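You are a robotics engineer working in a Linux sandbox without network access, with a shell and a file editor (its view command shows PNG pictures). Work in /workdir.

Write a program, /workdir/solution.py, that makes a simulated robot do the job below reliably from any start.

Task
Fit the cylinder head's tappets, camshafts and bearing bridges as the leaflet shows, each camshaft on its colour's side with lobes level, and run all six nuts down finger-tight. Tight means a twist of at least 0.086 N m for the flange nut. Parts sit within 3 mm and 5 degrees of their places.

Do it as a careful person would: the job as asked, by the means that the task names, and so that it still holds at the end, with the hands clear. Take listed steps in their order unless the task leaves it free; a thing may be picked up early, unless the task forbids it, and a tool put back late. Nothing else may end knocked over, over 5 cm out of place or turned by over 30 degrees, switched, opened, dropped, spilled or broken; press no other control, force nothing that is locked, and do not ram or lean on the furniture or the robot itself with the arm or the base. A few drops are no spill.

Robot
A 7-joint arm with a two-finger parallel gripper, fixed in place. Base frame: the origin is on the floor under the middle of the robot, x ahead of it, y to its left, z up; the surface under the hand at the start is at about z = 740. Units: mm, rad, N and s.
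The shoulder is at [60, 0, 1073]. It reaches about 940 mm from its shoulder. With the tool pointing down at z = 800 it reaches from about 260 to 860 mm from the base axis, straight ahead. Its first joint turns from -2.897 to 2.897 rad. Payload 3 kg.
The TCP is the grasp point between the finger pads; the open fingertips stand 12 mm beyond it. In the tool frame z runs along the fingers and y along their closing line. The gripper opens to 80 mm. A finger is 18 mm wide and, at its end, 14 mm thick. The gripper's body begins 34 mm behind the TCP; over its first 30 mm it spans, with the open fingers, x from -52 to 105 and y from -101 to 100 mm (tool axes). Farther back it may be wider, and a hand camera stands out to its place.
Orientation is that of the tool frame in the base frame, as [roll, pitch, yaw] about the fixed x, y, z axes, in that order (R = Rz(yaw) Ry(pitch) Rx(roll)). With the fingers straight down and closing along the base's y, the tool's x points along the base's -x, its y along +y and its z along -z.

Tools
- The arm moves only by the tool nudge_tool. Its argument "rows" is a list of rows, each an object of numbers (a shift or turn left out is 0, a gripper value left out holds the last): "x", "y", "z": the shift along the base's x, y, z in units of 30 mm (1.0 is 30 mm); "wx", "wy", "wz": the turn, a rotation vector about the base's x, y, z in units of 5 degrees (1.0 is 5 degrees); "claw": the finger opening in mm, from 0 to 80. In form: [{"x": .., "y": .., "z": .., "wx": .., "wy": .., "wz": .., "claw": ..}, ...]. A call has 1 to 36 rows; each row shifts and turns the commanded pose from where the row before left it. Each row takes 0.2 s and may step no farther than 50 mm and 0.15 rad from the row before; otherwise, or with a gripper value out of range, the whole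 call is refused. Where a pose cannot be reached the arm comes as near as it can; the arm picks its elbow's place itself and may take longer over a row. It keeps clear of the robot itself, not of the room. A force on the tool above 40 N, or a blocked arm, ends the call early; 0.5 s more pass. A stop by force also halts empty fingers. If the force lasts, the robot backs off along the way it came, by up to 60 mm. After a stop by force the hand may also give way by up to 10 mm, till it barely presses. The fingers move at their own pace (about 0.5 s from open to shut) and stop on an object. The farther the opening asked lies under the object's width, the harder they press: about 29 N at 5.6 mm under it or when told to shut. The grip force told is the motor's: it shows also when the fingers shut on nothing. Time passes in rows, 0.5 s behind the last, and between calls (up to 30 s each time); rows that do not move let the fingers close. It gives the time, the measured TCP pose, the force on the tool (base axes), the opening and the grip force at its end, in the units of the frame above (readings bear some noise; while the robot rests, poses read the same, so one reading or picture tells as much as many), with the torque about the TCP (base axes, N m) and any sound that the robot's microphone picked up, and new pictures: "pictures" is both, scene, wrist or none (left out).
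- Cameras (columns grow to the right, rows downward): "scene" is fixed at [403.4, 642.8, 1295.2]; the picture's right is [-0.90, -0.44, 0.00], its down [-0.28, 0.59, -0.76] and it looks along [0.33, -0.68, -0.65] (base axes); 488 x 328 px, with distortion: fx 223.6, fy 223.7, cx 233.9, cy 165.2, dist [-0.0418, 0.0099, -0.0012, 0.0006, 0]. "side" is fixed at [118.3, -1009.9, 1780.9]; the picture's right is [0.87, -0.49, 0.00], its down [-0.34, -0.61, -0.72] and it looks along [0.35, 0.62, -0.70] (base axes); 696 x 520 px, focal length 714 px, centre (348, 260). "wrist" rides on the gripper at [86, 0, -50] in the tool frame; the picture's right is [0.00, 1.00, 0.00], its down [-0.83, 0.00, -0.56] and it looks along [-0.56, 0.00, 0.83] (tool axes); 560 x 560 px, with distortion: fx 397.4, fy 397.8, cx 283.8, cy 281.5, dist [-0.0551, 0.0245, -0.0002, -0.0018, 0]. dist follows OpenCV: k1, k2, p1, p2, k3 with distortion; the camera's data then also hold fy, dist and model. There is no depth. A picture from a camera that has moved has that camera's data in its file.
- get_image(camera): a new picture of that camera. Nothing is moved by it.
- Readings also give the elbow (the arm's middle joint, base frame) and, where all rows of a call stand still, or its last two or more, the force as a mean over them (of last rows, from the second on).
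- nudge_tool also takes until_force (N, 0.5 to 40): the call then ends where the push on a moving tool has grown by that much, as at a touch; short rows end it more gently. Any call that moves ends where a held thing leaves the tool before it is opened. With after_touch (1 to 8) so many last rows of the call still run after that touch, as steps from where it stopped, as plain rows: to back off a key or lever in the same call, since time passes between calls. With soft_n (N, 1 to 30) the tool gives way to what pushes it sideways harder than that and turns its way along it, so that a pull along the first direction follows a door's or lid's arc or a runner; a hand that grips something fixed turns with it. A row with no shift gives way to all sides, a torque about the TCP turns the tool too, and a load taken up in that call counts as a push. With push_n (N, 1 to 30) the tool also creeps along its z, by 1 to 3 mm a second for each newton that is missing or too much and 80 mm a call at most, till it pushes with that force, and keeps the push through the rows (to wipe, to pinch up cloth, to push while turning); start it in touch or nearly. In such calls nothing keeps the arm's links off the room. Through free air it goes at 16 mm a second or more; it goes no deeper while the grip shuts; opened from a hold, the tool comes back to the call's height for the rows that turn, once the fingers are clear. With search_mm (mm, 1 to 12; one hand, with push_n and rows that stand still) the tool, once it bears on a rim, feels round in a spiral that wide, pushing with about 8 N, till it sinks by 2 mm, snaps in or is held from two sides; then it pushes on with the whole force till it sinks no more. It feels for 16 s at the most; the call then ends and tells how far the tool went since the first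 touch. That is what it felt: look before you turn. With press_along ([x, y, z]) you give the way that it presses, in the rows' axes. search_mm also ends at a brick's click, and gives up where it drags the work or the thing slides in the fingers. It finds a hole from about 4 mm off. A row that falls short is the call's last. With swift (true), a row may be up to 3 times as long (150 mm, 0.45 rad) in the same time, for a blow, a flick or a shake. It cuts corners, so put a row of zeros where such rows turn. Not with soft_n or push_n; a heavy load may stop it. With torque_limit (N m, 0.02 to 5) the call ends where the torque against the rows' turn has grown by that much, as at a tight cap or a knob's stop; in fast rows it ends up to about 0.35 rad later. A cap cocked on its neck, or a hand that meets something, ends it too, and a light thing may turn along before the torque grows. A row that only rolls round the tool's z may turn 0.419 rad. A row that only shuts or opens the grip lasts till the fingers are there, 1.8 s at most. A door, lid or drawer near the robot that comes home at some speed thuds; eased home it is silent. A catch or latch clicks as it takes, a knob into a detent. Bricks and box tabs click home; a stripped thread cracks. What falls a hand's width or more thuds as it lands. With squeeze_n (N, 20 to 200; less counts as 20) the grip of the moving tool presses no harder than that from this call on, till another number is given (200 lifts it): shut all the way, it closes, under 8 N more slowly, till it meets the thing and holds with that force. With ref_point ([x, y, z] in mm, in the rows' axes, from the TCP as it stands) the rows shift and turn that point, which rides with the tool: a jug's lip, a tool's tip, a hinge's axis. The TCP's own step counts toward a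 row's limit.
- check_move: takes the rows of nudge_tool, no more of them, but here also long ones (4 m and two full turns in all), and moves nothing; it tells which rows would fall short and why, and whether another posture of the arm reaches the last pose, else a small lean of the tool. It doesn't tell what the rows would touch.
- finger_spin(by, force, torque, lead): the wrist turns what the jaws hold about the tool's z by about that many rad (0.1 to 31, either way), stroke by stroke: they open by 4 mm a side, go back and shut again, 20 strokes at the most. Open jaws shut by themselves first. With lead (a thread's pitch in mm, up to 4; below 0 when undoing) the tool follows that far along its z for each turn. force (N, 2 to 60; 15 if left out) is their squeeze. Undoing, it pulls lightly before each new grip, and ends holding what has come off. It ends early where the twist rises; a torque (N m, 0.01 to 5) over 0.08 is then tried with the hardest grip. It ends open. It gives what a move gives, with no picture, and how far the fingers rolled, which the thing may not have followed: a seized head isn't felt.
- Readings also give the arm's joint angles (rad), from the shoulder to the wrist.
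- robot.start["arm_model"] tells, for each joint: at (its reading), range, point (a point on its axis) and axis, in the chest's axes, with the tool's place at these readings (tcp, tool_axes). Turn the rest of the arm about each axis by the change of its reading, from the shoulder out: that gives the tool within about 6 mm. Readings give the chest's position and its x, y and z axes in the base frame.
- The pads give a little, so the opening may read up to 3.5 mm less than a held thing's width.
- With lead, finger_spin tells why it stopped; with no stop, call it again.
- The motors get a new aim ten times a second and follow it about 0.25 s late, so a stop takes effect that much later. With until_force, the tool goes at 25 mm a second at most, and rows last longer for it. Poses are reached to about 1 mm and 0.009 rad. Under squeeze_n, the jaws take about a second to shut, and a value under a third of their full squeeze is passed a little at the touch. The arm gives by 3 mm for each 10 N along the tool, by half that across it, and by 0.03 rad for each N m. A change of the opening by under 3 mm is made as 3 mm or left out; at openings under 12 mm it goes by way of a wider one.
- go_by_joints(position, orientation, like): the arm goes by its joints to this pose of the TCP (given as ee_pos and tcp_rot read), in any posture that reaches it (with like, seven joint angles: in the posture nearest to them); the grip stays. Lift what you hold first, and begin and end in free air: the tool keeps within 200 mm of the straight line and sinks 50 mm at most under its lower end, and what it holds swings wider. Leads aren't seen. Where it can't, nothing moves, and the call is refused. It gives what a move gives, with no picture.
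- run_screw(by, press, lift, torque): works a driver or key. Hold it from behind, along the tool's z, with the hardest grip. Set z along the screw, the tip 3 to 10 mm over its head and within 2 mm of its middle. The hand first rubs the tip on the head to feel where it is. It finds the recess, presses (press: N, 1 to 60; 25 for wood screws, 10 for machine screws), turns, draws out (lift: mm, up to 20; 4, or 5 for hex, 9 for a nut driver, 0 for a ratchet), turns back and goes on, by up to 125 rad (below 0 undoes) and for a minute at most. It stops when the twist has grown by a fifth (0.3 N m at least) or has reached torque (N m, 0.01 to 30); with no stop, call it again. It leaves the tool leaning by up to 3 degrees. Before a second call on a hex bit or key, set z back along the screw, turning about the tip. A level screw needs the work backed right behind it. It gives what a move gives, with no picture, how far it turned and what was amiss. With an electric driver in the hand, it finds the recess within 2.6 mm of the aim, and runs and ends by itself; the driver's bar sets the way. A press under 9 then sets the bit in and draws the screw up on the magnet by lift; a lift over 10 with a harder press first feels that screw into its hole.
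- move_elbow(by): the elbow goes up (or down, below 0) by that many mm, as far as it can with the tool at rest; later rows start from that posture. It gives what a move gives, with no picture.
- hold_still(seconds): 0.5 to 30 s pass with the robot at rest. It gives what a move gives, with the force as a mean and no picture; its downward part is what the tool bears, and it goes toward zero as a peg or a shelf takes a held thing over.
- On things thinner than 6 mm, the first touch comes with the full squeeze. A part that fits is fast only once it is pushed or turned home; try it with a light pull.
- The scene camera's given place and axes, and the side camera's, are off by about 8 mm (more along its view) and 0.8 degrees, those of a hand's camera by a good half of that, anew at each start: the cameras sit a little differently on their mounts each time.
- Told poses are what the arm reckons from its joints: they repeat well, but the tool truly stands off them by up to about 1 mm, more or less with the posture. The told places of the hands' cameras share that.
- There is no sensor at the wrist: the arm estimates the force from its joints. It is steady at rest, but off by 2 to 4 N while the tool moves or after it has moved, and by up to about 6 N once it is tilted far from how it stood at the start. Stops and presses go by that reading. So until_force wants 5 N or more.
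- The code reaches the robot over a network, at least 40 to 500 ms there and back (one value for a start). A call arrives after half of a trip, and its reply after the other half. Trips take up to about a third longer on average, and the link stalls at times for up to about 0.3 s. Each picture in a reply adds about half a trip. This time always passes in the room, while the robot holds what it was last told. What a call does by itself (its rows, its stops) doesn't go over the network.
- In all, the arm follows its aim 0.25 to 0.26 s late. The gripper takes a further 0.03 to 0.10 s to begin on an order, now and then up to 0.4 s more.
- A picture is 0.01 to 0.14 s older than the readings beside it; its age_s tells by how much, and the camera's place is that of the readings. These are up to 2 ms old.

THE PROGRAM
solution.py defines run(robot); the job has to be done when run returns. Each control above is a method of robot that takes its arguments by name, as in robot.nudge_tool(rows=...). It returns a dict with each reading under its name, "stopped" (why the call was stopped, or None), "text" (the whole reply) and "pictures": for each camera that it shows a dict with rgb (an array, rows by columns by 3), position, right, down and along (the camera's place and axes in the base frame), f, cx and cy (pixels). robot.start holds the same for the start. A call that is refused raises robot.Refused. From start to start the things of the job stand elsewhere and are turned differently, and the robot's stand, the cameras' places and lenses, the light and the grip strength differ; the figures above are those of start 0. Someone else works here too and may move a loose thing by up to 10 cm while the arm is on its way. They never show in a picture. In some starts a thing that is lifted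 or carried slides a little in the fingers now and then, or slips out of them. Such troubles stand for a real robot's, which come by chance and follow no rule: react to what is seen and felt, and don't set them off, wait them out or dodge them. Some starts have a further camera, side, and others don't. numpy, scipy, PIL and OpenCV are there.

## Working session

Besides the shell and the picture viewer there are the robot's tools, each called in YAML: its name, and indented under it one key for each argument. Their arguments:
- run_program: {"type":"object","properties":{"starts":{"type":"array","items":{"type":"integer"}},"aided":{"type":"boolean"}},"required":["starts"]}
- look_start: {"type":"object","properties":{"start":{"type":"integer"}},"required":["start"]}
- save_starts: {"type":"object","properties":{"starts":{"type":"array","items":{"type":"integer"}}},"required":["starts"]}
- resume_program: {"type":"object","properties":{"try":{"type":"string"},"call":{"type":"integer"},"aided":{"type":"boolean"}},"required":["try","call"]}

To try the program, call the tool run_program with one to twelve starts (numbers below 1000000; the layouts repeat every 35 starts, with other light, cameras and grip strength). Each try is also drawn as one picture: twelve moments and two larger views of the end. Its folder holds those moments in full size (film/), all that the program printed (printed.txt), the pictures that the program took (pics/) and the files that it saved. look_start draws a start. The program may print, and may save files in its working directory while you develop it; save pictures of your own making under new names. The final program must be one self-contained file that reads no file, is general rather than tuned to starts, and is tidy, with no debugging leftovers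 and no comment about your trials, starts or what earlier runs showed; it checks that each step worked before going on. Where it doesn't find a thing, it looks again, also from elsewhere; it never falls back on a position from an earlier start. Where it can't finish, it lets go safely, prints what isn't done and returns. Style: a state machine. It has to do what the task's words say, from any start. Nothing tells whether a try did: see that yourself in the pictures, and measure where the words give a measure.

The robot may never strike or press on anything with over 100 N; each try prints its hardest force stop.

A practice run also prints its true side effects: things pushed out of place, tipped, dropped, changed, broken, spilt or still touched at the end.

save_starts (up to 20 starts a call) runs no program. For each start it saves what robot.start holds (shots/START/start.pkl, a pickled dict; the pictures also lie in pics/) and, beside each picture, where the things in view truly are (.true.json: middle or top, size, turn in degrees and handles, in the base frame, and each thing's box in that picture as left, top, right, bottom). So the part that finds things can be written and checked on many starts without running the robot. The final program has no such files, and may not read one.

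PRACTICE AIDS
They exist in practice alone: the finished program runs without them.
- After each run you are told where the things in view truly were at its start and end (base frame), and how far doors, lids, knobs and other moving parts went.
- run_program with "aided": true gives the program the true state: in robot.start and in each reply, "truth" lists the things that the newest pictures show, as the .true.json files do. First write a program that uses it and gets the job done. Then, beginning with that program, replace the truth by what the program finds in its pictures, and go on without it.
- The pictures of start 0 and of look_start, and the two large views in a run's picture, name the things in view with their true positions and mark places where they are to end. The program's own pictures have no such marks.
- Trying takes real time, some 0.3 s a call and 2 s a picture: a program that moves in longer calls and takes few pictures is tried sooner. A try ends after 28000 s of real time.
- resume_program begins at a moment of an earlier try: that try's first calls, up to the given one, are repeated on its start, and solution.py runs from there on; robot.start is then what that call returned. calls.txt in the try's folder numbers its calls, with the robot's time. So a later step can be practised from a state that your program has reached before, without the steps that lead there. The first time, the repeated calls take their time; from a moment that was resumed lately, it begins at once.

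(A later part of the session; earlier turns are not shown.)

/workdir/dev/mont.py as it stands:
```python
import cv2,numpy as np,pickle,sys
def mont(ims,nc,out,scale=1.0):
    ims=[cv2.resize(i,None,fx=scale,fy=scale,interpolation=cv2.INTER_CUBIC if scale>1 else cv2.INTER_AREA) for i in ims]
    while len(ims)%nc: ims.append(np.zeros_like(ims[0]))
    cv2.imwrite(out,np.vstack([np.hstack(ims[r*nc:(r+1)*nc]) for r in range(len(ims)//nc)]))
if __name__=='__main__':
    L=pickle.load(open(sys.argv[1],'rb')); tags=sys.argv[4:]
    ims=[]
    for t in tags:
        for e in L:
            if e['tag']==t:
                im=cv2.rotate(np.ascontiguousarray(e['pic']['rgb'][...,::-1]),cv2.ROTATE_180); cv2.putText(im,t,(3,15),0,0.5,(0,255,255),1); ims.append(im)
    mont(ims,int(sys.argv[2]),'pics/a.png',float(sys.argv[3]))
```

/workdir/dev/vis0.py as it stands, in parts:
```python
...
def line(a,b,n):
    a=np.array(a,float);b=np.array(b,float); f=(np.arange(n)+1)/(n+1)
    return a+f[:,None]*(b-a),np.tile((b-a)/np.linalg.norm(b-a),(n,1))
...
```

View /workdir/pics/a.png

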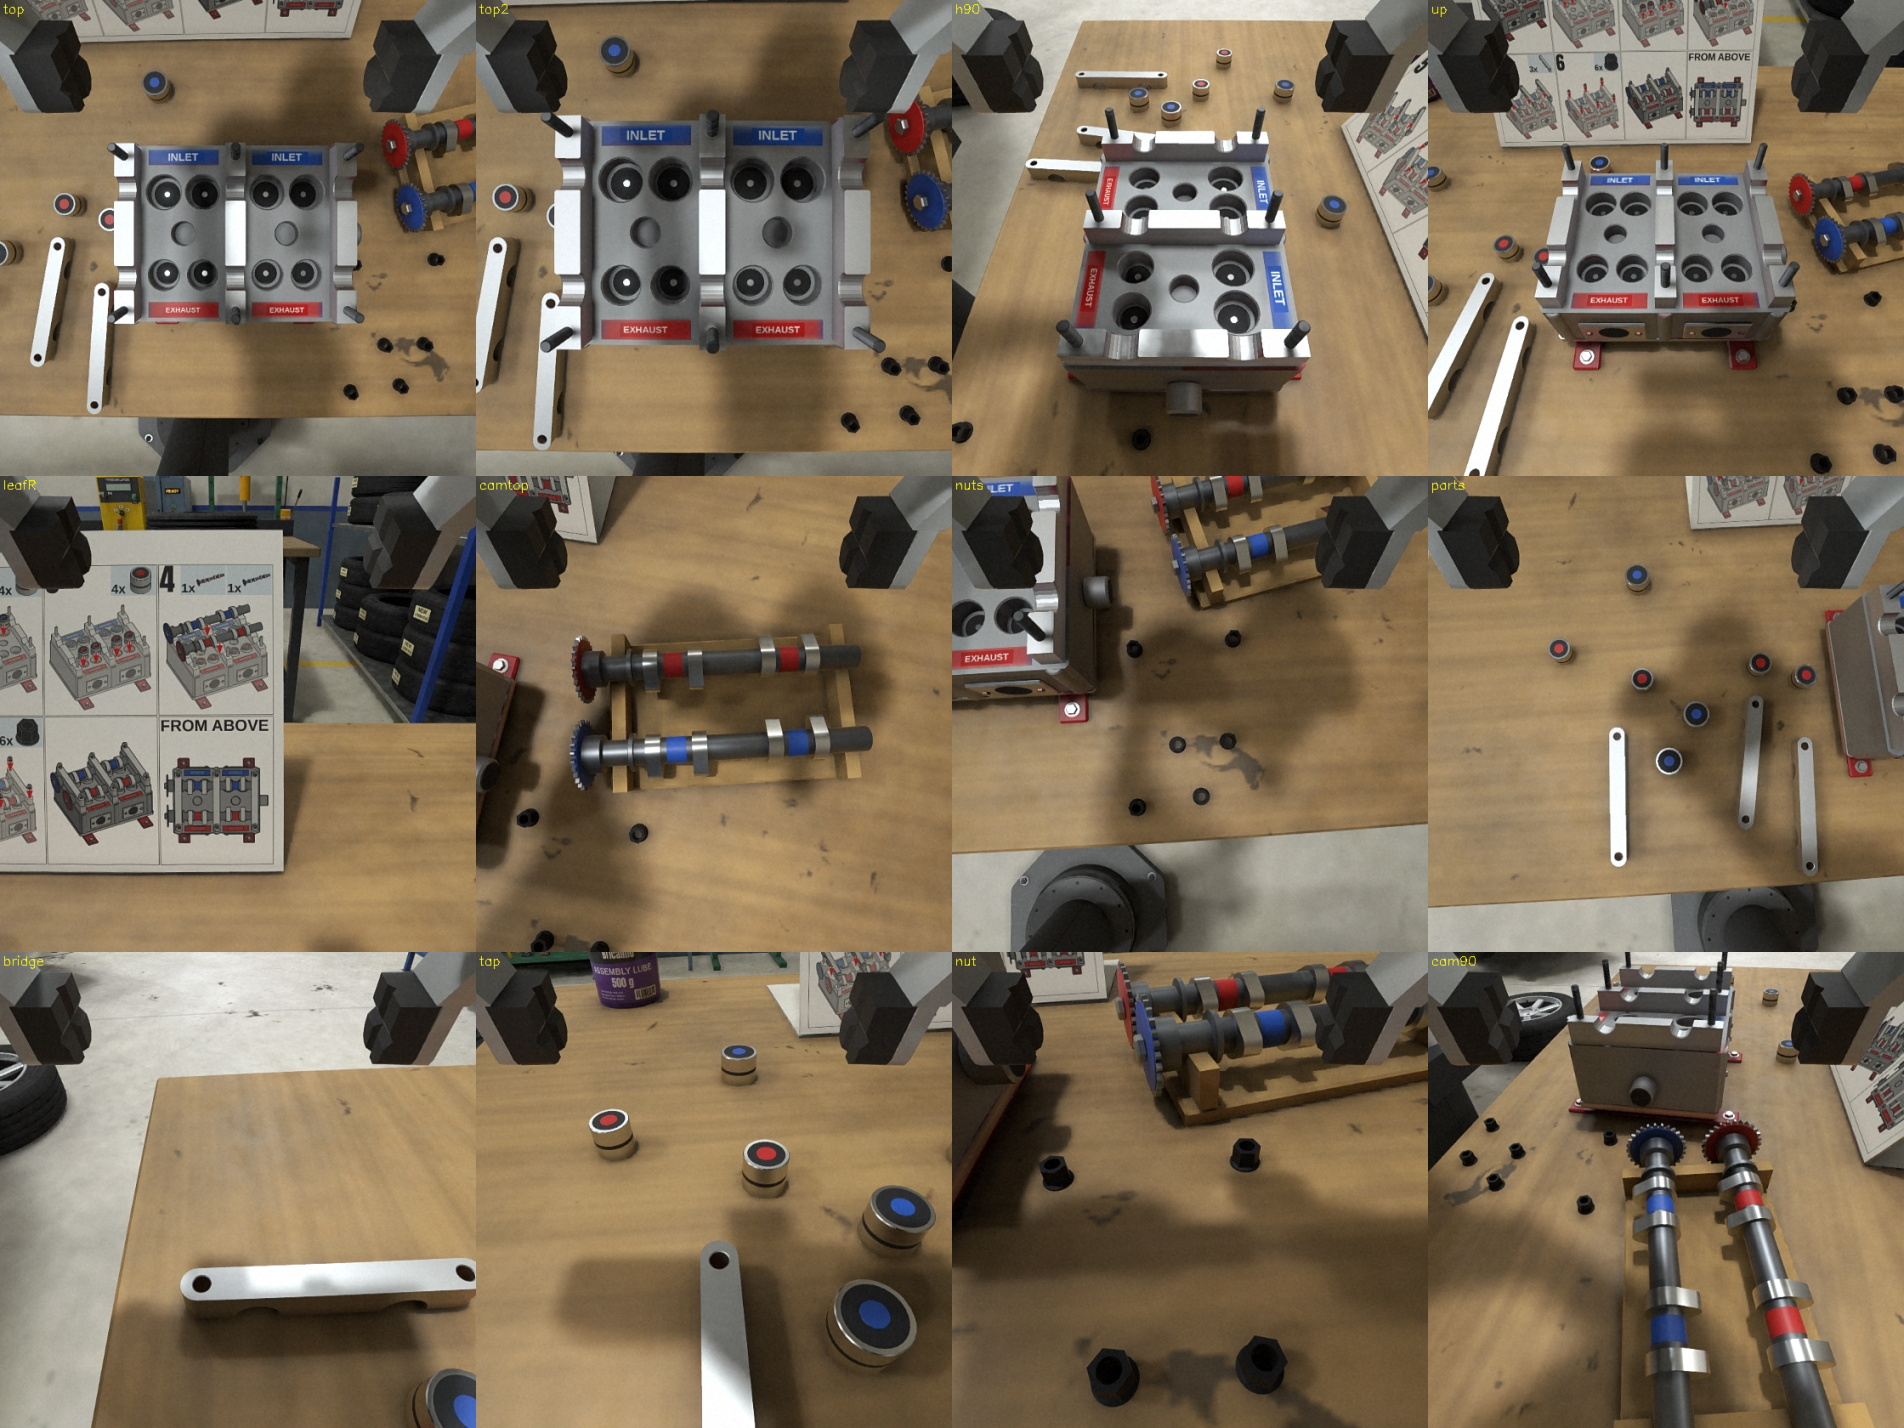

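```bash
cd /workdir; python3 - <<'E'
import pickle,sys; sys.path.insert(0,'dev')
L=pickle.load(open('runs/006_start13/log.pkl','rb'))+pickle.load(open('runs/007_start13/log.pkl','rb')); pickle.dump(L,open('dev/log67.pkl','wb'))
import numpy as np
from scipy.spatial.transform import Rotation as Rot
np.set_printoptions(precision=2,suppress=True)
M=[]
for s in range(35):
    st=pickle.load(open(f'shots/{s}/start.pkl','rb')); w=st['pictures']['wrist']; R=Rot.from_euler('xyz',st['tcp_rot']).as_matrix()
    am=st['arm_model']; p2=np.array(st['chest position'])+np.array(am['tcp'])@np.array(st['chest axes'])
    M.append(np.r_[(w['position']-st['ee_pos'])@R, (w['position']-p2)@R, np.array(w['along'])@R*1000, np.array(w['right'])@R*1000])
M=np.array(M); print(M.mean(0),M.std(0))
M=np.array([np.r_[(e['pic']['position']-e['p'])@e['R'],e['pic']['along']@e['R']*1000] for e in L]); print(M.mean(0),M.std(0))
E
python3 dev/mont.py dev/log67.pkl 4 0.85 t1pre t1over t3over t3out cheld cover cin cout bpre bover n1over n1out
```

```text
[  86.33   -0.06  -50.77   86.28   -0.08  -50.79 -562.14    0.18  827.04
   -0.05 1000.     -0.27] [0.47 0.42 0.24 0.46 0.44 0.26 0.83 1.14 0.56 1.   0.01 1.11]
[  86.72    0.18  -51.01 -562.93   -0.37  826.51] [0.29 0.47 0.2  0.67 0.91 0.45]
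```

View /workdir/pics/a.png

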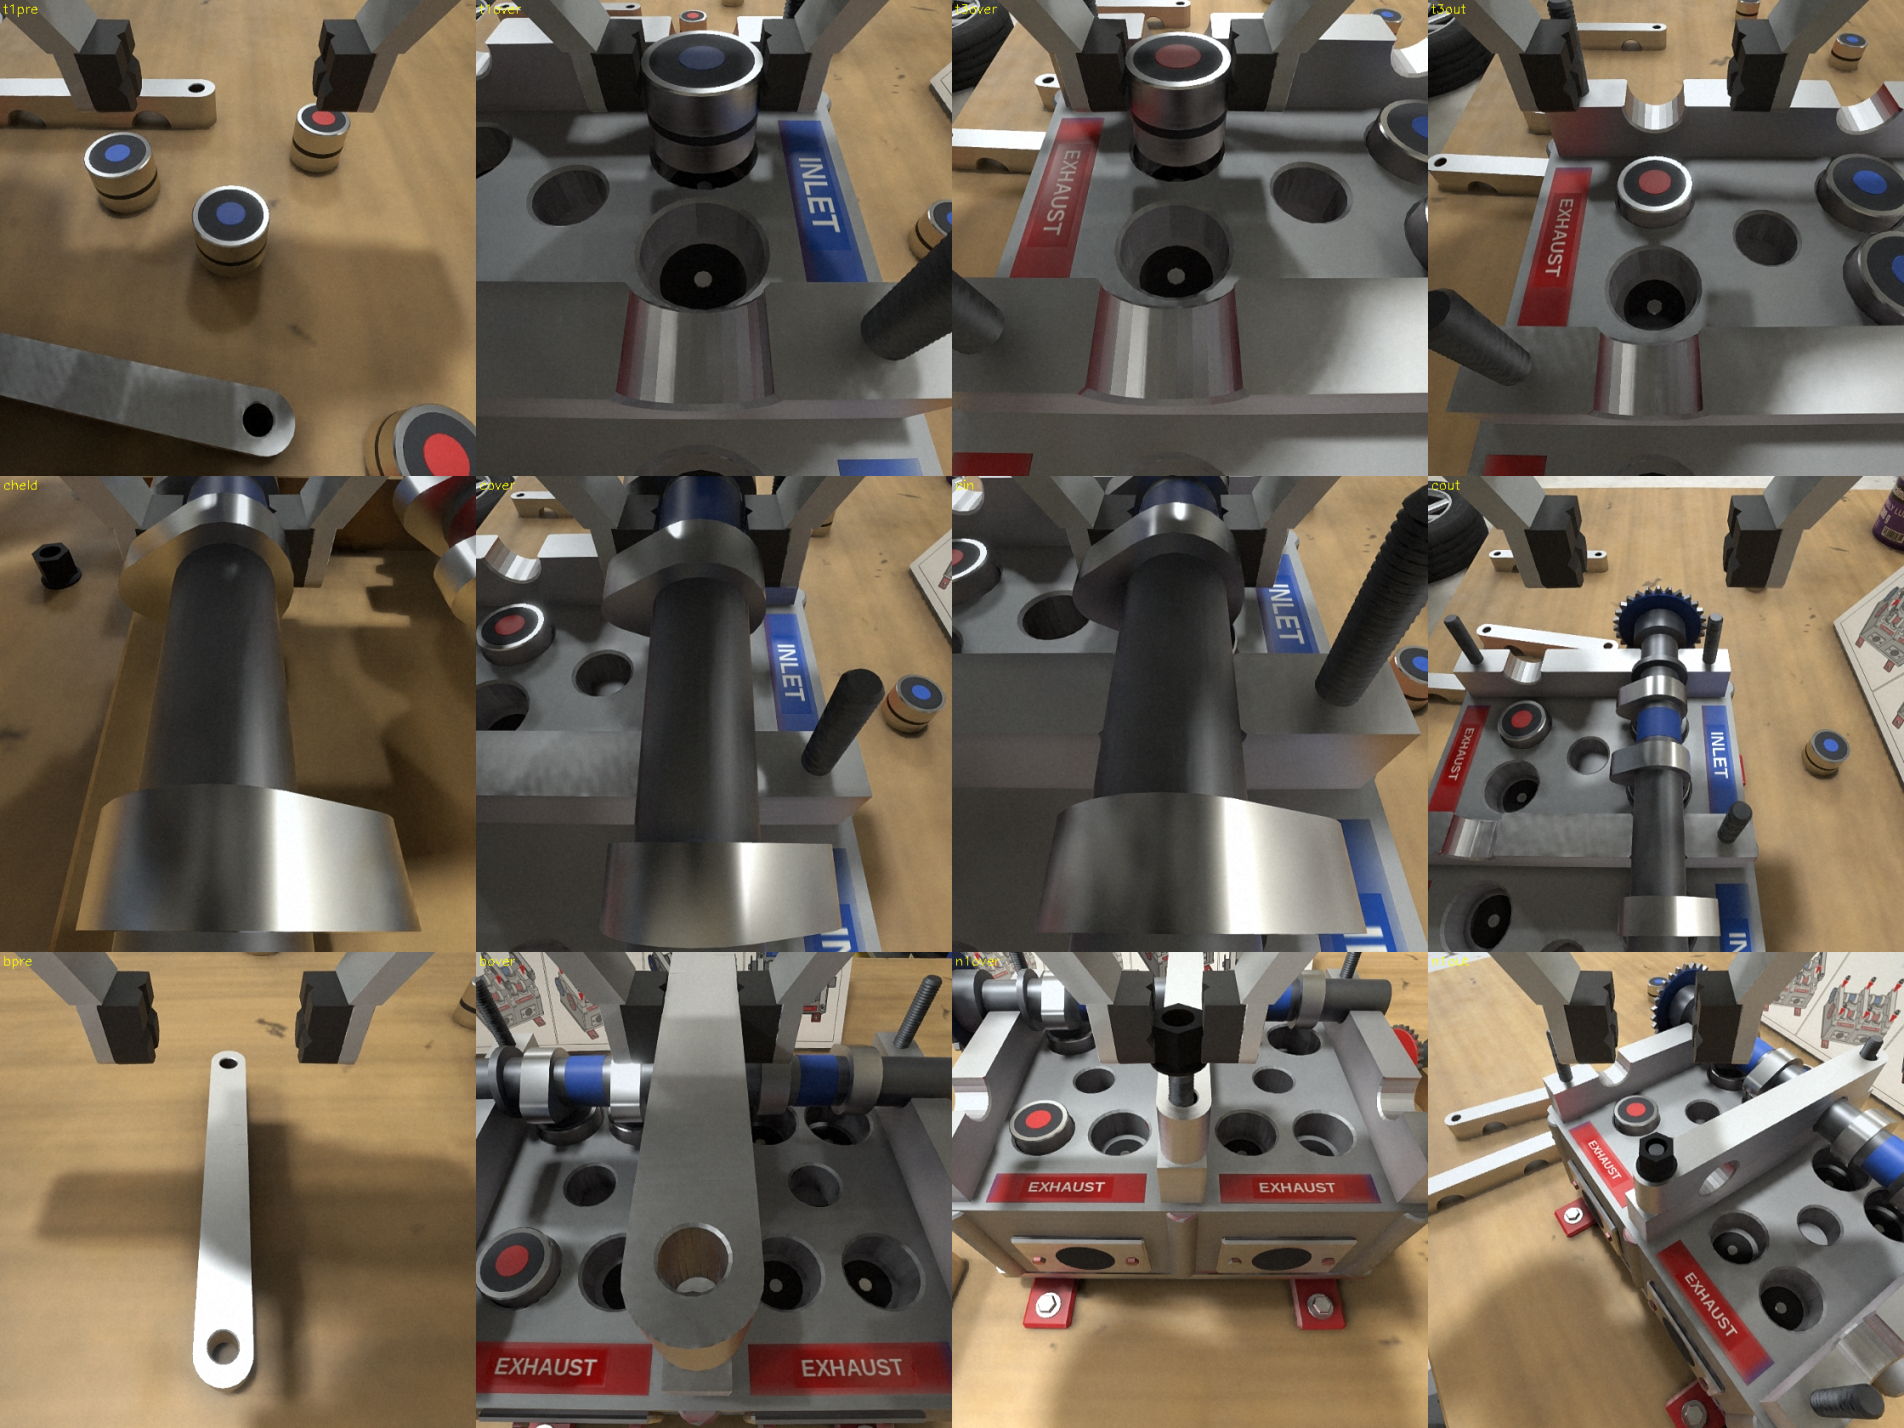

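```bash
mkdir -p /workdir/src; cd /workdir/src; cat > a_geometry.py <<'E'
"""Fits a cylinder head's tappets, camshafts, bearing bridges and nuts.

Units are mm, rad, N and s. Poses are 4 x 4 matrices. In the head's frame x runs along the
camshafts away from the sprockets, y towards the inlet side and z up from the deck.
"""
import cv2
import numpy as np
from numpy.linalg import inv, norm
from scipy import ndimage, signal
from scipy.spatial import ConvexHull
from scipy.spatial.transform import Rotation

X, Y, Z = np.eye(3)
DEG = np.pi / 180
TABLE = 740.0
DECK = TABLE + 100


# ---------------------------------------------------------------- geometry

def unit(v):
    return v / (norm(v, axis=-1, keepdims=True) + 1e-12)


def wrap(angle, period=2 * np.pi):
    return (angle + period / 2) % period - period / 2


def heading(v):
    return np.arctan2(v[1], v[0])


def shift(x=0.0, y=0.0, z=0.0):
    pose = np.eye(4)
    pose[:3, 3] = x, y, z
    return pose


def turn(vector, about=(0, 0, 0)):
    """The rotation by a rotation vector about a point."""
    pose = np.eye(4)
    pose[:3, :3] = Rotation.from_rotvec(vector).as_matrix()
    pose[:3, 3] = about - pose[:3, :3] @ about
    return pose


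def turn_of(pose):
    return Rotation.from_matrix(pose[:3, :3]).as_rotvec()


def at(pose):
    return pose[:3, 3]


def carried(pose, points):
    return np.asarray(points, float) @ pose[:3, :3].T + at(pose)


def frame(position, x_axis, y_axis, z_axis):
    axes = Rotation.from_matrix(np.array([x_axis, y_axis, z_axis], float).T)
    return shift(*position) @ turn(axes.as_rotvec())


def flat(x, y, z, yaw):
    return shift(x, y, z) @ turn(yaw * Z)


def ring(radius, x=0.0, y=0.0, corners=48):
    angles = np.arange(corners) * 2 * np.pi / corners
    return np.c_[x + radius * np.cos(angles), y + radius * np.sin(angles)]


def oblong(x0, x1, y0, y1):
    return np.array([[x0, y0], [x1, y0], [x1, y1], [x0, y1]], float)


def hull(*outlines):
    points = np.concatenate(outlines)
    return points[ConvexHull(points).vertices]


def lifted(outline, z):
    return np.c_[outline, np.full(len(outline), float(z))]


def trace(corners, pitch, closed=True):
    """Points with their tangents along a polyline, as an array of n x 2 x 3."""
    corners = np.r_[corners, corners[:1]] if closed else np.asarray(corners)
    sides = np.diff(corners, axis=0)
    ends = np.cumsum(norm(sides, axis=1))
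    count = max(2, int(ends[-1] / pitch))
    runs = (np.arange(count) + 0.5) * ends[-1] / count
    side = np.searchsorted(ends, runs)
    tangents = unit(sides[side])
    return np.stack([corners[side + 1] - tangents * (ends[side] - runs)[:, None], tangents], 1)


def traced_in(pose, curve):
    return np.stack([carried(pose, curve[:, 0]), curve[:, 1] @ pose[:3, :3].T], 1)


class Prism:
    """A convex outline (anticlockwise) drawn out from z0 to z1 of its own frame."""

    def __init__(self, outline, z0, z1, pose=np.eye(4)):
        self.outline, self.z0, self.z1, self.pose = outline, z0, z1, pose
        self.corners = carried(pose, np.r_[lifted(outline, z0), lifted(outline, z1)])
        self.inverse = inv(pose)
        self.faces = self.outward(outline)
        coarse = outline[::1 + len(outline) // 25]
        sides = self.outward(coarse)
        self.normals = np.r_[lifted(sides, 0), [Z, -Z]]
        self.offsets = np.r_[(sides * coarse).sum(1), z1, -z0]

    @staticmethod
    def outward(outline):
        sides = np.roll(outline, -1, 0) - outline
        return unit(np.c_[sides[:, 1], -sides[:, 0]])

    def rim(self, z, pitch):
        return traced_in(self.pose, trace(lifted(self.outline, z), pitch))

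    def flanks(self, eye, pitch):
        """The lines along the prism that bound it as seen from the eye."""
        facing = (self.faces * (carried(self.inverse, eye)[:2] - self.outline)).sum(1) > 0
        lines = [trace([[*corner, self.z0 + 0.7], [*corner, self.z1 - 0.7]], pitch, False)
                 for corner in self.outline[facing != np.roll(facing, 1)]]
        return [traced_in(self.pose, line) for line in lines]

    def hides(self, points, eye, grown=-0.2):
        points, eye = carried(self.inverse, points), carried(self.inverse, eye)
        room = self.offsets + grown - points @ self.normals.T
        rate = (eye - points) @ self.normals.T
        rate[np.abs(rate) < 1e-9] = 1e-9
        enters = np.where(rate < 0, room / rate, 0).max(1)
        leaves = np.where(rate > 0, room / rate, 1).min(1)
        return leaves > np.maximum(enters, 0)


def block(x0, x1, y0, y1, z0, z1):
    return Prism(oblong(x0, x1, y0, y1), z0, z1)


E
cat > b_shapes.py <<'E'
# ---------------------------------------------------------------- the things' shapes

class Shape:
    """A thing's solids, the edges that show on it and spots of known tint, in its own frame."""

    def __init__(self, name, solids, curves, rounds=(), spots=None, pitch=2.0):
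        self.name, self.solids, self.rounds, self.pitch = name, solids, rounds, pitch
        self.curves = np.concatenate(curves)
        self.spots = spots or {}
        self.corners = np.concatenate([solid.corners for solid in solids])
        self.radius = norm(self.corners, axis=1).max()

    def hides(self, points, eye, grown=-0.2):
        return np.any([solid.hides(points, eye, grown) for solid in self.solids], 0)

    def edges(self, eye):
        flanks = [line for solid in self.rounds for line in solid.flanks(eye, self.pitch)]
        edges = np.concatenate([self.curves] + flanks)
        return edges[~self.hides(edges[:, 0], eye)]


def circle(radius, z, pitch, x=0.0, y=0.0):
    return trace(lifted(ring(radius, x, y), z), pitch)


def dots(radius, z, x=0.0, y=0.0):
    return lifted(ring(radius, x, y, 10), z)


WALLS = (-100, 0, 100)
WALL_TOP = 24
BORES = (-69, -31, 31, 69)
SIDES = {'blue': 40, 'red': -40}
STUDS = (-69, 69)
STUD_TOP = 55.5
BUCKET = {'blue': 16.0, 'red': 14.0}
ALONG_X = frame((0, 0, 0), Y, Z, X)


def head_shape():
    studs = [Prism(ring(3.95, x, y), WALL_TOP, STUD_TOP) for x in WALLS for y in STUDS]
    walls = [block(x - 9, x + 9, y0, y1, 0, WALL_TOP)
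             for x in WALLS for y0, y1 in ((-81, -51), (-29, 29), (51, 81))]
    saddles = [block(x - 9, x + 9, -51, 51, 0, 13) for x in WALLS]
    body = [block(-109, 109, -85, 85, -100, -1.2), block(109, 135, -14, 14, -70, -35),
            block(-100, 100, -95, 95, -80, -25), block(-112, 112, -116, 116, -100, -88)]
    curves = [wall.rim(WALL_TOP, 7) for wall in walls]
    curves += [circle(11.2, 0, 4, x) for x in (-50, 50)]
    spots = {'dark': []}
    for colour, y in SIDES.items():
        curves += [circle(BUCKET[colour] + 0.5, -1.1, 4, x, y) for x in BORES]
        spots['dark'] += [dots(8, 0, x, y) for x in BORES]
        label = np.sign(y) * 73.45
        curves += [trace(lifted(oblong(x - 34, x + 34, label - 7.5, label + 7.5), 0.3), 6) for x in (-50, 50)]
        spots[colour] = [np.array([[x, label + dy, 0] for x in (-78, -72, -28, -22, 22, 28, 72, 78)
                                   for dy in (-4, 4)])]
    return Shape('head', studs + walls + saddles + body, curves, studs, spots, 4)


def tappet_shape(colour):
    radius = BUCKET[colour]
    body = Prism(ring(radius), -13, 13)
    curves = [circle(6, 13.3, 1.5), circle(radius - 2.7, 13.3, 1.8), circle(radius, -2, 3), circle(radius, 1.6, 3)]
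    spots = {colour: [dots(3.5, 13.3)], 'grey': [dots(radius - 4.8, 13.3)]}
    return Shape(colour + ' tappet', [body], curves, [body], spots, 3)


def camshaft_shape(colour):
    def length(outline, x0, x1):
        return Prism(outline, x0, x1, ALONG_X)

    shaft = length(ring(11), -111.3, 112.5)
    collar, hub = length(ring(16), -88.6, -85), length(ring(16), -128, -111.3)
    sprocket = length(ring(28.5), -132, -127)
    lobes = [length(hull(ring(15), ring(6, np.sign(x) * 17, 0, 24)), x - 6, x + 6) for x in BORES]
    curves = [solid.rim(end, 4) for solid in lobes + [collar] for end in (solid.z0, solid.z1)]
    curves += [hub.rim(hub.z1, 4), shaft.rim(shaft.z1, 4)]
    curves += [traced_in(ALONG_X, circle(11.1, x, 4)) for x in (-58, -42, 42, 58)]
    spots = {colour: [carried(ALONG_X, dots(11.2, x)) for x in (-54, -50, -46, 46, 50, 54)]}
    return Shape(colour + ' camshaft', [shaft, collar, hub, sprocket] + lobes, curves,
                 [shaft, hub] + lobes, spots, 3.5)


def bridge_shape():
    body = Prism(hull(ring(9, 0, -71, 32), ring(9, 0, 71, 32)), -11, 11)
    curves = [body.rim(11, 3)] + [circle(4.6, 11, 1.2, 0, y) for y in STUDS]
    spots = {'grey': [np.array([[x, y, 11] for x in (-5, 5) for y in range(-60, 61, 10)])]}
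    return Shape('bridge', [body], curves, (), spots)


def nut_shape():
    hexagon, flange = Prism(ring(7.55, corners=6), -4.5, 6), Prism(ring(8.45), -6, -4.5)
    curves = [hexagon.rim(6, 1.2), circle(4.25, 6, 1.5), flange.rim(-6, 1.5)]
    return Shape('nut', [hexagon, flange], curves, [hexagon], {'dark': [dots(5.5, 6), dots(2, 6)]}, 1.5)


def hand_shape(opening):
    half = opening / 2
    fingers = [Prism(hull(oblong(s * half, s * (half + 14), -9, 12), oblong(s * (half + 8), s * (half + 27), -40, -34)),
                     -10, 10, ALONG_X) for s in (-1, 1)]
    body = [block(-32, 32, -102, 102, -105, -34), block(-45, 45, -115, 102, -260, -100),
            block(32, 105, -22, 22, -95, -34), block(-52, -32, -25, 25, -64, -34)]
    return fingers, body


HEAD, BRIDGE, NUT = head_shape(), bridge_shape(), nut_shape()
TAPPETS = {colour: tappet_shape(colour) for colour in SIDES}
CAMSHAFTS = {colour: camshaft_shape(colour) for colour in SIDES}


E
cat > c_vision.py <<'E'
# ---------------------------------------------------------------- vision

MOUNT = frame((86.3, 0, -50.8), Y, (-0.827, 0, -0.5622), (-0.5622, 0, 0.827))


class View:
    """One picture with its camera. `covers` are (solid, pose) pairs that may hide things in it."""

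    def __init__(self, picture, opening=None, correction=np.eye(4)):
        self.rgb = picture['rgb']
        self.tones = cv2.GaussianBlur(np.sqrt(self.rgb.astype(np.float32) + 8) * 16, (0, 0), 0.6)
        self.focal = np.array([picture['f'], picture.get('fy', picture['f'])])
        self.centre = np.array([picture['cx'], picture['cy']])
        self.lens = np.array(picture.get('dist', [0] * 5), float)
        self.told = frame(picture['position'], picture['right'], picture['down'], picture['along'])
        self.camera = self.told @ correction
        self.tool = self.told @ inv(MOUNT)
        self.fingers = hand_shape(opening)[0] if opening is not None else []

    def project(self, points):
        """Pixels of points, and whether they lie in the picture."""
        local = (points - at(self.camera)) @ self.camera[:3, :3]
        x, y = (np.clip(local[..., i] / np.maximum(local[..., 2], 1), -1.5, 1.5) for i in (0, 1))
        k1, k2, p1, p2, k3 = self.lens
        r = x * x + y * y
        gain = 1 + r * (k1 + r * (k2 + r * k3))
        pixels = np.stack([x * gain + 2 * p1 * x * y + p2 * (r + 2 * x * x),
                           y * gain + 2 * p2 * x * y + p1 * (r + 2 * y * y)], -1) * self.focal + self.centre
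        size = np.array(self.rgb.shape[1::-1])
        return pixels, (local[..., 2] > 10) & np.all((pixels > 3) & (pixels < size - 4), -1)

    def behind_fingers(self, pixels):
        mask = np.zeros(self.rgb.shape[:2], np.uint8)
        for finger in self.fingers:
            outline = cv2.convexHull(self.project(carried(self.tool, finger.corners))[0].astype(np.int32))
            cv2.fillConvexPoly(mask, outline, 1)
            cv2.polylines(mask, [outline], True, 1, 7)
        return self.sample(mask, pixels) > 0

    def shows(self, points, covers=()):
        """Which points are in the picture, and hidden neither by the fingers nor by (shape, pose) covers."""
        pixels, shown = self.project(points)
        shown &= ~self.behind_fingers(pixels)
        for shape, pose in covers:
            if shown.any():
                back = inv(pose)
                shown[shown] = ~shape.hides(carried(back, points[shown]), carried(back, at(self.camera)), 0.3)
        return shown

    @staticmethod
    def sample(image, pixels):
        where = [pixels[..., 1], pixels[..., 0]]
        if image.ndim == 2:
            return ndimage.map_coordinates(image, where, order=0, mode='nearest')
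        return np.stack([ndimage.map_coordinates(image[..., i], where, order=1, mode='nearest') for i in range(3)], -1)

    def edge_offsets(self, pixels, normals, reach):
        """Along each normal, the offset in pixels of the likeliest edge within reach, and its contrast."""
        steps = np.arange(-reach - 1, reach + 1.01, 0.5)
        profile = self.sample(self.tones, pixels[:, None] + steps[None, :, None] * normals[:, None])
        slope = norm(profile[:, 2:] - profile[:, :-2], axis=2) / np.sqrt(3)
        peak = (slope[:, 1:-1] >= slope[:, :-2]) & (slope[:, 1:-1] > slope[:, 2:])
        merit = peak * slope[:, 1:-1] * np.exp(-(steps[2:-2] / reach) ** 2)
        best, rows = merit.argmax(1) + 1, np.arange(len(pixels))
        before, top, after = (slope[rows, best + i] for i in (-1, 0, 1))
        offsets = steps[best + 1] + 0.25 * (before - after) / np.minimum(before - 2 * top + after, -1e-6)
        return offsets, np.where(merit.max(1) > 0, top, 0)


def measure_edges(shape, pose, view, reach, covers):
    """Compares a shape's edges with a picture: points, pixels per mm across them, offsets and contrasts."""
    edges = traced_in(pose, shape.edges(carried(inv(pose), at(view.camera))))
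    edges = edges[view.shows(edges[:, 0], covers)]
    points = edges[:, 0]
    pixels = view.project(points)[0]
    jacobian = np.stack([view.project(points + 0.05 * axis)[0] - pixels for axis in (X, Y, Z)], -1) / 0.05
    tangents = unit(np.einsum('nij,nj->ni', jacobian, edges[:, 1]))
    normals = np.c_[-tangents[:, 1], tangents[:, 0]]
    offsets, contrasts = view.edge_offsets(pixels, normals, reach)
    return points, np.einsum('ni,nij->nj', normals, jacobian), offsets, contrasts


def weights_of(offsets, contrasts, reach):
    return (contrasts > 4) * np.minimum(contrasts / 16, 1) / (1 + (offsets / max(0.4, reach / 4)) ** 2)


def twist_rows(points, gradients, pose):
    """How the edge offsets change with a shift and a turn in the axes of a pose."""
    moments = np.cross(points - at(pose), gradients)
    return np.c_[gradients @ pose[:3, :3], moments @ pose[:3, :3]]


def twisted(twist):
    return shift(*twist[:3]) @ turn(twist[3:])


def fit(shape, pose, views, freedom, reaches, covers=(), axes=None):
    """Moves a shape onto its edges in the pictures.

    `freedom` gives how far each of the three shifts and three turns may be expected to go (0 holds it), in `axes`
    (the base's by default). Returns the pose and the share of its edges that are found.
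    """
    freedom, gone = np.asarray(freedom, float), np.zeros(6)
    found = np.zeros(0)
    for reach in reaches:
        pivot = shift(*at(pose))
        if axes is not None:
            pivot[:3, :3] = axes[:3, :3]
        points, gradients, offsets, contrasts = (np.concatenate(column) for column in zip(
            *(measure_edges(shape, pose, view, reach, covers) for view in views)))
        rows = twist_rows(points, gradients, pivot) * freedom
        weighted = rows.T * weights_of(offsets, contrasts, reach)
        step = np.linalg.solve(weighted @ rows + 2 * np.eye(6), weighted @ offsets - 2 * gone)
        gone += step
        pose = pivot @ twisted(step * freedom) @ inv(pivot) @ pose
        slack = 0.5 + 0.15 * norm(gradients, axis=1)
        found = (np.abs(offsets - rows @ step) < slack) * np.clip(contrasts / 4 - 0.7, 0, 1)
    return pose, found.sum() / max(len(found), 0.25 * len(shape.curves))


def calibrate(pose, views, reaches):
    """Finds the head's pose together with the way that the hand camera truly sits on its mount."""
    correction = inv(views[0].told) @ views[0].camera
    freedom = np.array([5, 5, 2, 0, 0, 0.05, 5, 5, 5, 0.01, 0.01, 0.01])
    for reach in reaches:
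        matrix, vector = np.eye(12), np.zeros(12)
        for view in views:
            points, gradients, offsets, contrasts = measure_edges(HEAD, pose, view, reach, ())
            rows = np.c_[twist_rows(points, gradients, pose), -twist_rows(points, gradients, view.camera)] * freedom
            weighted = rows.T * weights_of(offsets, contrasts, reach)
            matrix += weighted @ rows
            vector += weighted @ offsets
        step = np.linalg.solve(matrix, vector) * freedom
        pose, correction = pose @ twisted(step[:6]), correction @ twisted(step[6:])
        for view in views:
            view.camera = view.told @ correction
    return pose, correction


def tints(rgb, ground):
    """How blue, red, grey (unlike the wood) and dark (against the ground's brightness) colours are, from 0 to 1."""
    r, g, b = np.moveaxis(rgb.astype(np.float32) + 6, -1, 0)
    return {'blue': np.clip(((b - r) / (b + r) - 0.08) / 0.15, 0, 1),
            'red': np.clip(((r - g) / (r + g) - 0.7 * np.abs(g - b) / (g + b) - 0.08) / 0.15, 0, 1),
            'grey': np.clip((0.28 - (r - b) / (r + b)) / 0.12, 0, 1),
            'dark': np.clip((0.75 - g / (ground + 6)) / 0.3, 0, 1)}


class Plan:
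    """The pictures laid onto a level plane: a grid of edge directions and tints in which shapes are sought."""

    def __init__(self, views, centre, half, step):
        self.step, self.z = step, centre[2]
        self.origin = np.array(centre[:2]) - half
        self.eye = np.mean([at(view.camera) for view in views], 0)
        run = np.arange(0, 2 * half, step)
        self.points = np.stack(np.broadcast_arrays(
            self.origin[0] + run[:, None], self.origin[1] + run[None, :], self.z), -1)
        self.seen, self.layers = np.zeros(self.points.shape[:2]), {}
        for view in views:
            self.add(view)
        self.layers = {name: layer / np.maximum(self.seen, 1) for name, layer in self.layers.items()}

    def add(self, view):
        pixels, shown = view.project(self.points)
        shown &= ~view.behind_fingers(pixels)
        if shown.sum() < 50:
            return
        pixels = pixels.astype(np.float32)
        spread = np.median(norm(np.diff(pixels, axis=0), axis=-1)[shown[1:]])
        rgb, tones = (cv2.remap(cv2.GaussianBlur(image, (0, 0), 0.3 + 0.35 * spread), pixels, None, cv2.INTER_LINEAR)
                      for image in (view.rgb, view.tones))
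        slope = np.gradient(tones, axis=0) + 1j * np.gradient(tones, axis=1)
        energy = ndimage.gaussian_filter((np.abs(slope) ** 2).mean(-1), 0.7)
        floor = 6 + 4 * np.median(energy[shown])
        ground = ndimage.grey_closing(ndimage.uniform_filter(rgb[..., 1].astype(np.float32), 3), int(36 / self.step))
        layers = tints(rgb, ground)
        layers['edge'] = ndimage.gaussian_filter((slope ** 2).mean(-1), 0.7) / (energy + floor)
        for name, layer in layers.items():
            self.layers[name] = self.layers.get(name, 0) + layer * shown
        self.seen += shown

    def match(self, shape, pose, sight):
        """How well a shape, posed relative to the plane and seen along `sight`, matches at each cell."""
        size = int(1.6 * shape.radius / self.step) + 2

        def stamp(points, values):
            cells = np.rint((points - points[:, 2:] * sight / sight[2])[:, :2] / self.step).astype(int)
            kernel = np.zeros((2 * size + 1,) * 2, type(values.flat[0]))
            np.add.at(kernel, tuple(np.clip(size - cells, 0, 2 * size).T), values / len(values))
            return kernel

        eye = carried(inv(pose), 1e4 * sight)
        edges = traced_in(pose, shape.edges(eye))
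        tangents = edges[:, 1] - edges[:, 1, 2:] * sight / sight[2]
        kernel = stamp(edges[:, 0], -np.exp(-2j * heading(tangents.T)))
        score = signal.fftconvolve(self.layers['edge'], kernel, 'same').real
        for tint, spots in shape.spots.items():
            spots = np.concatenate(spots)
            spots = carried(pose, spots[~shape.hides(spots, eye)])
            if len(spots):
                kernel = stamp(spots, np.full(len(spots), 0.7 / len(shape.spots)))
                score = score + signal.fftconvolve(self.layers[tint], kernel, 'same')
        return score

    def seek(self, shape, rest, yaws, count, sight=Z):
        """The best matching poses of a shape with their scores. `rest` is its pose over the origin."""
        if not self.layers:
            return []
        scores = np.array([self.match(shape, flat(0, 0, -self.z, yaw) @ rest, sight).astype(np.float32) for yaw in yaws])
        best = scores.max(0)
        peaks = np.argwhere(best == ndimage.maximum_filter(best, int(14 / self.step)))
        peaks = peaks[np.argsort(-best[tuple(peaks.T)])[:count]]
        return [(best[i, j], flat(*self.points[i, j, :2], 0, yaws[scores[:, i, j].argmax()]) @ rest) for i, j in peaks]


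E
cat > ../dev/core.py <<'E'
import glob as _g, os as _o
_d=_o.path.dirname(_o.path.abspath(__file__))+'/../src/'
for _f in sorted(_g.glob(_d+'[a-y]_*.py')): exec(compile(open(_f).read(),_f,'exec'))
import pickle, time, json, sys
np.set_printoptions(precision=2,suppress=True,linewidth=200)
def overlay(view,items,s=1.0,gamma=1.0,rot=True):
    im=cv2.resize(np.ascontiguousarray(view.rgb[...,::-1]),None,fx=s,fy=s,interpolation=cv2.INTER_CUBIC)
    if gamma!=1: im=(255*(im/255.)**gamma).astype(np.uint8)
    for it in items:
        shape,pose=it[:2]; covers=it[2] if len(it)>2 else ()
        e=traced_in(pose,shape.edges(carried(inv(pose),at(view.camera))))[:,0]; e=e[view.shows(e,covers)]
        for p in view.project(e)[0]: cv2.circle(im,tuple(int(v) for v in np.round(((p+.5)*s-.5)*16)),12,(0,255,0),-1,cv2.LINE_AA,4)
    return cv2.rotate(im,cv2.ROTATE_180) if rot else im
def label(im,t): 
    im=np.ascontiguousarray(im); cv2.putText(im,str(t),(3,15),0,0.5,(0,255,255),1); return im
def mont(ims,nc,out='pics/a.png',scale=1.0):
    ims=[cv2.resize(i,None,fx=scale,fy=scale,interpolation=cv2.INTER_CUBIC if scale>1 else cv2.INTER_AREA) for i in ims]
    while len(ims)%nc: ims.append(np.zeros_like(ims[0]))
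    cv2.imwrite(out,np.vstack([np.hstack(ims[r*nc:(r+1)*nc]) for r in range(len(ims)//nc)]))
def xyyaw(p): return np.r_[at(p),heading(p[:,0])/DEG]
E
cd /workdir; cat > dev/t_head.py <<'E'
from core import *
res={}
for s in range(35):
    st=pickle.load(open(f'shots/{s}/start.pkl','rb')); out=[]; t=time.time()
    for cam,pic in st['pictures'].items():
        v=View(pic,80 if cam=='wrist' else None)
        pl=Plan([v],(200,0,DECK),750,4)
        r=pl.seek(HEAD,shift(z=DECK),np.arange(0,360,6)*DEG,2)
        out.append(f"{cam} {r[0][0]:.2f}/{r[1][0]:.2f} {xyyaw(r[0][1]).round()[[0,1,3]]}" if len(r)>1 else cam+' -')
        res[s,cam]=r
    print(s,' | '.join(out),round(time.time()-t,1),flush=True)
pickle.dump(res,open('dev/heads0.pkl','wb'))
E
python3 dev/t_head.py
```

```text
0 scene 0.37/0.34 [590. -86. -90.] | wrist 0.19/0.18 [482. 166. -60.] | side 0.98/0.59 [562. -98. -90.] 10.1
1 scene 0.87/0.50 [466. 330. -48.] | wrist 0.60/0.38 [482. 330. -48.] | side 0.99/0.58 [470. 330. -42.] 9.9
2 scene 0.84/0.50 [462. 334. -42.] | wrist 0.28/0.27 [542. 230. -78.] | side 0.75/0.48 [478. 338. -42.] 10.1
3 scene 0.89/0.56 [394. 410. -48.] | wrist 0.95/0.54 [406. 410. -48.] | side 0.79/0.47 [422. 398. -48.] 10.1
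4 scene 0.85/0.51 [462. 274. -48.] | wrist 0.55/0.37 [474. 274. -42.] | side 0.93/0.57 [482. 270. -42.] 10.0
5 scene 0.91/0.52 [478. 338. -42.] | wrist 0.66/0.42 [478. 334. -42.] | side 0.93/0.55 [474. 342. -42.] 9.3
6 scene 0.74/0.44 [610. 270. -42.] | wrist 0.46/0.35 [630. 270. -42.] | side 1.01/0.59 [622. 274. -42.] 9.4
7 scene 0.86/0.50 [478. 334. -48.] | wrist 0.46/0.46 [546. 258. -48.] | side 0.71/0.44 [478. 338. -42.] 10.4
8 scene 1.02/0.55 [478. 346. -48.] | wrist 0.70/0.57 [470. 342. -42.] | side 0.93/0.56 [470. 334. -48.] 9.7
9 scene 0.81/0.47 [414. 346. -42.] | wrist 0.70/0.46 [398. 330. -48.] | side 0.68/0.39 [418. 346. -42.] 9.7
10 scene 0.87/0.52 [614. 334. -48.] | wrist 0.98/0.56 [618. 334. -48.] | side 0.99/0.59 [610. 346. -42.] 9.6
11 scene 0.67/0.42 [538. -58. -90.] | wrist 0.93/0.50 [526. -54. -90.] | side 0.90/0.46 [534. -46. -90.] 9.1
12 scene 0.60/0.38 [562. 258. -42.] | wrist 0.74/0.42 [546. 262. -42.] | side 0.91/0.53 [546. 282. -42.] 8.9
13 scene 0.59/0.34 [570. -86. -90.] | wrist 0.90/0.48 [578. -94. -90.] | side 1.00/0.59 [ 574. -102.  -90.] 8.9
14 scene 0.80/0.47 [494. 326. -48.] | wrist 0.29/0.27 [546. 262. -48.] | side 0.67/0.43 [486. 326. -42.] 9.7
15 scene 0.56/0.39 [394. 426. -48.] | wrist 0.26/0.25 [494. 294. -54.] | side 0.62/0.40 [402. 414. -42.] 9.8
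16 scene 0.88/0.52 [478. 346. -48.] | wrist 0.95/0.54 [482. 334. -48.] | side 0.90/0.50 [478. 334. -48.] 9.5
17 scene 0.80/0.46 [550. 210. -42.] | wrist 0.42/0.39 [622. 130. -42.] | side 0.78/0.48 [546. 210. -48.] 9.6
18 scene 0.76/0.48 [418. 338. -42.] | wrist 0.57/0.40 [406. 334. -42.] | side 0.95/0.57 [410. 342. -48.] 9.4
19 scene 0.83/0.48 [430. 250. -90.] | wrist 0.50/0.29 [426. 250. -90.] | side 0.68/0.42 [426. 242. -90.] 9.2
20 scene 0.64/0.39 [522. 138. -90.] | wrist 0.59/0.56 [526.  54. -90.] | side 0.69/0.45 [522. 150. -90.] 8.9
21 scene 0.92/0.57 [482. 334. -48.] | wrist 0.70/0.41 [478. 330. -48.] | side 0.76/0.45 [490. 342. -48.] 8.4
22 scene 0.98/0.52 [486. 338. -48.] | wrist 0.55/0.52 [550. 258. -48.] | side 0.85/0.46 [490. 330. -48.] 8.6
23 scene 1.14/0.67 [406. 470.   0.] | wrist 0.61/0.45 [394. 474.   0.] | side 0.89/0.52 [402. 486.   0.] 8.9
24 scene 0.37/0.37 [238.  86.   0.] | wrist 0.77/0.52 [ 298. -474.  180.] | side 0.81/0.51 [ 314. -478.  180.] 9.4
25 scene 0.55/0.42 [562. -78. -90.] | wrist 0.26/0.26 [862. 418.  96.] | side 0.96/0.58 [578. -94. -90.] 8.4
26 scene 0.89/0.49 [558. 338. -48.] | wrist 1.05/0.60 [554. 334. -48.] | side 0.84/0.50 [542. 342. -48.] 8.9
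27 scene 0.78/0.43 [566. 278. -42.] | wrist 0.96/0.53 [542. 270. -42.] | side 0.90/0.57 [546. 270. -42.] 8.5
28 scene 0.96/0.57 [474. 270. -48.] | wrist 0.47/0.41 [546. 194. -42.] | side 0.95/0.50 [482. 254. -48.] 8.2
29 scene 0.76/0.48 [474. 334. -48.] | wrist 0.96/0.54 [482. 338. -48.] | side 0.84/0.49 [482. 334. -48.] 8.3
30 scene 0.75/0.49 [554. 194. -42.] | wrist 0.48/0.44 [618. 130. -48.] | side 0.80/0.46 [550. 206. -42.] 8.3
31 scene 0.99/0.52 [422. 350. -90.] | wrist 0.77/0.41 [418. 350. -90.] | side 1.04/0.64 [422. 362. -90.] 8.4
32 scene 0.78/0.45 [470. 342. -42.] | wrist 0.84/0.53 [478. 334. -48.] | side 0.80/0.45 [482. 346. -42.] 8.7
33 scene 0.55/0.35 [478. 270. -48.] | wrist 0.53/0.37 [482. 262. -42.] | side 0.92/0.51 [482. 278. -48.] 9.4
34 scene 0.39/0.34 [562. -74. -90.] | wrist 0.84/0.44 [ 582. -106.  -90.] | side 0.97/0.56 [578. -90. -90.] 8.4
```

```bash
cd /workdir; cat > dev/t_lay.py <<'E'
from core import *
import glob
res=pickle.load(open('dev/heads0.pkl','rb')); H={}; TR={}
im=np.full((900,1400,3),255,np.uint8)
def px(p): return (int(750+p[0]*1.1),int(380-p[1]*1.1))
cv2.rectangle(im,px((-109,-85)),px((109,85)),(0,0,0),1)
for s in range(35):
    c=[res[s,k][0] for k in ('scene','wrist','side') if res[s,k] and res[s,k][0][0]>0.66]
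    p=np.mean([at(x[1]) for x in c],0); yaw=np.round(heading(c[0][1][:,0])/DEG/45)*45*DEG; H[s]=flat(*p,yaw)
    T={}
    for f in glob.glob(f'shots/{s}/pics/*.true.json'):
        for t in json.load(open(f))['things']: T[(t['name'],tuple(t['centre']))]=t
    TR[s]=list(T.values())
    b=carried(inv(H[s]),[60,0,840]); cv2.putText(im,str(s),px(b),0,0.4,(0,0,0),1)
    for (n,c),t in T.items():
        q=carried(inv(H[s]),c); y=t['yaw']*DEG-yaw
        if 'tappet' in n: cv2.circle(im,px(q),4,(255,0,0) if 'wide' in n else (0,0,255),-1)
        elif 'nut' in n: cv2.circle(im,px(q),3,(0,0,0),-1)
        elif 'bridge' in n: d=80*np.array([-np.sin(y),np.cos(y),0]); cv2.line(im,px(q-d),px(q+d),(0,160,0),1)
        else: d=125*np.array([np.cos(y),np.sin(y),0]); cv2.line(im,px(q-d),px(q+d),(255,0,0) if 'blue' in n else (0,0,255),1)
    P=[(n,np.array(c)) for n,c in T if 'tappet' in n or 'nut' in n]
    print(s,int(norm(p[:2]-[60,0])),round((yaw-heading(p-[60,0,0]))/DEG),'min gap',int(min(norm((a[1]-b[1])[:2]) for a in P for b in P if a is not b)))
pickle.dump((H,TR),open('dev/lay.pkl','wb'))
cv2.imwrite('pics/a.png',im)
E
python3 dev/t_lay.py | paste - - - -
```

```text
0 511 -79 min gap 57	1 524 -84 min gap 54	2 530 -84 min gap 55	3 534 -94 min gap 53
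4 493 -78 min gap 53	5 536 -84 min gap 66	6 618 -71 min gap 52	7 536 -84 min gap 50
8 535 -85 min gap 64	9 488 -89 min gap 54	10 648 -76 min gap 52	11 475 -84 min gap 64
12 556 -74 min gap 54	13 525 -79 min gap 58	14 539 -82 min gap 56	
numpy/_core/fromnumeric.py:3860: RuntimeWarning: Mean of empty slice.
  return _methods._mean(a, axis=axis, dtype=dtype,
numpy/_core/_methods.py:144: RuntimeWarning: invalid value encountered in scalar divide
  ret = ret.dtype.type(ret / rcount)
Traceback (most recent call last):
  File "/workdir/dev/t_lay.py", line 9, in <module>
    p=np.mean([at(x[1]) for x in c],0); yaw=np.round(heading(c[0][1][:,0])/DEG/45)*45*DEG; H[s]=flat(*p,yaw)
                                                             ~^^^
IndexError: list index out of range
```

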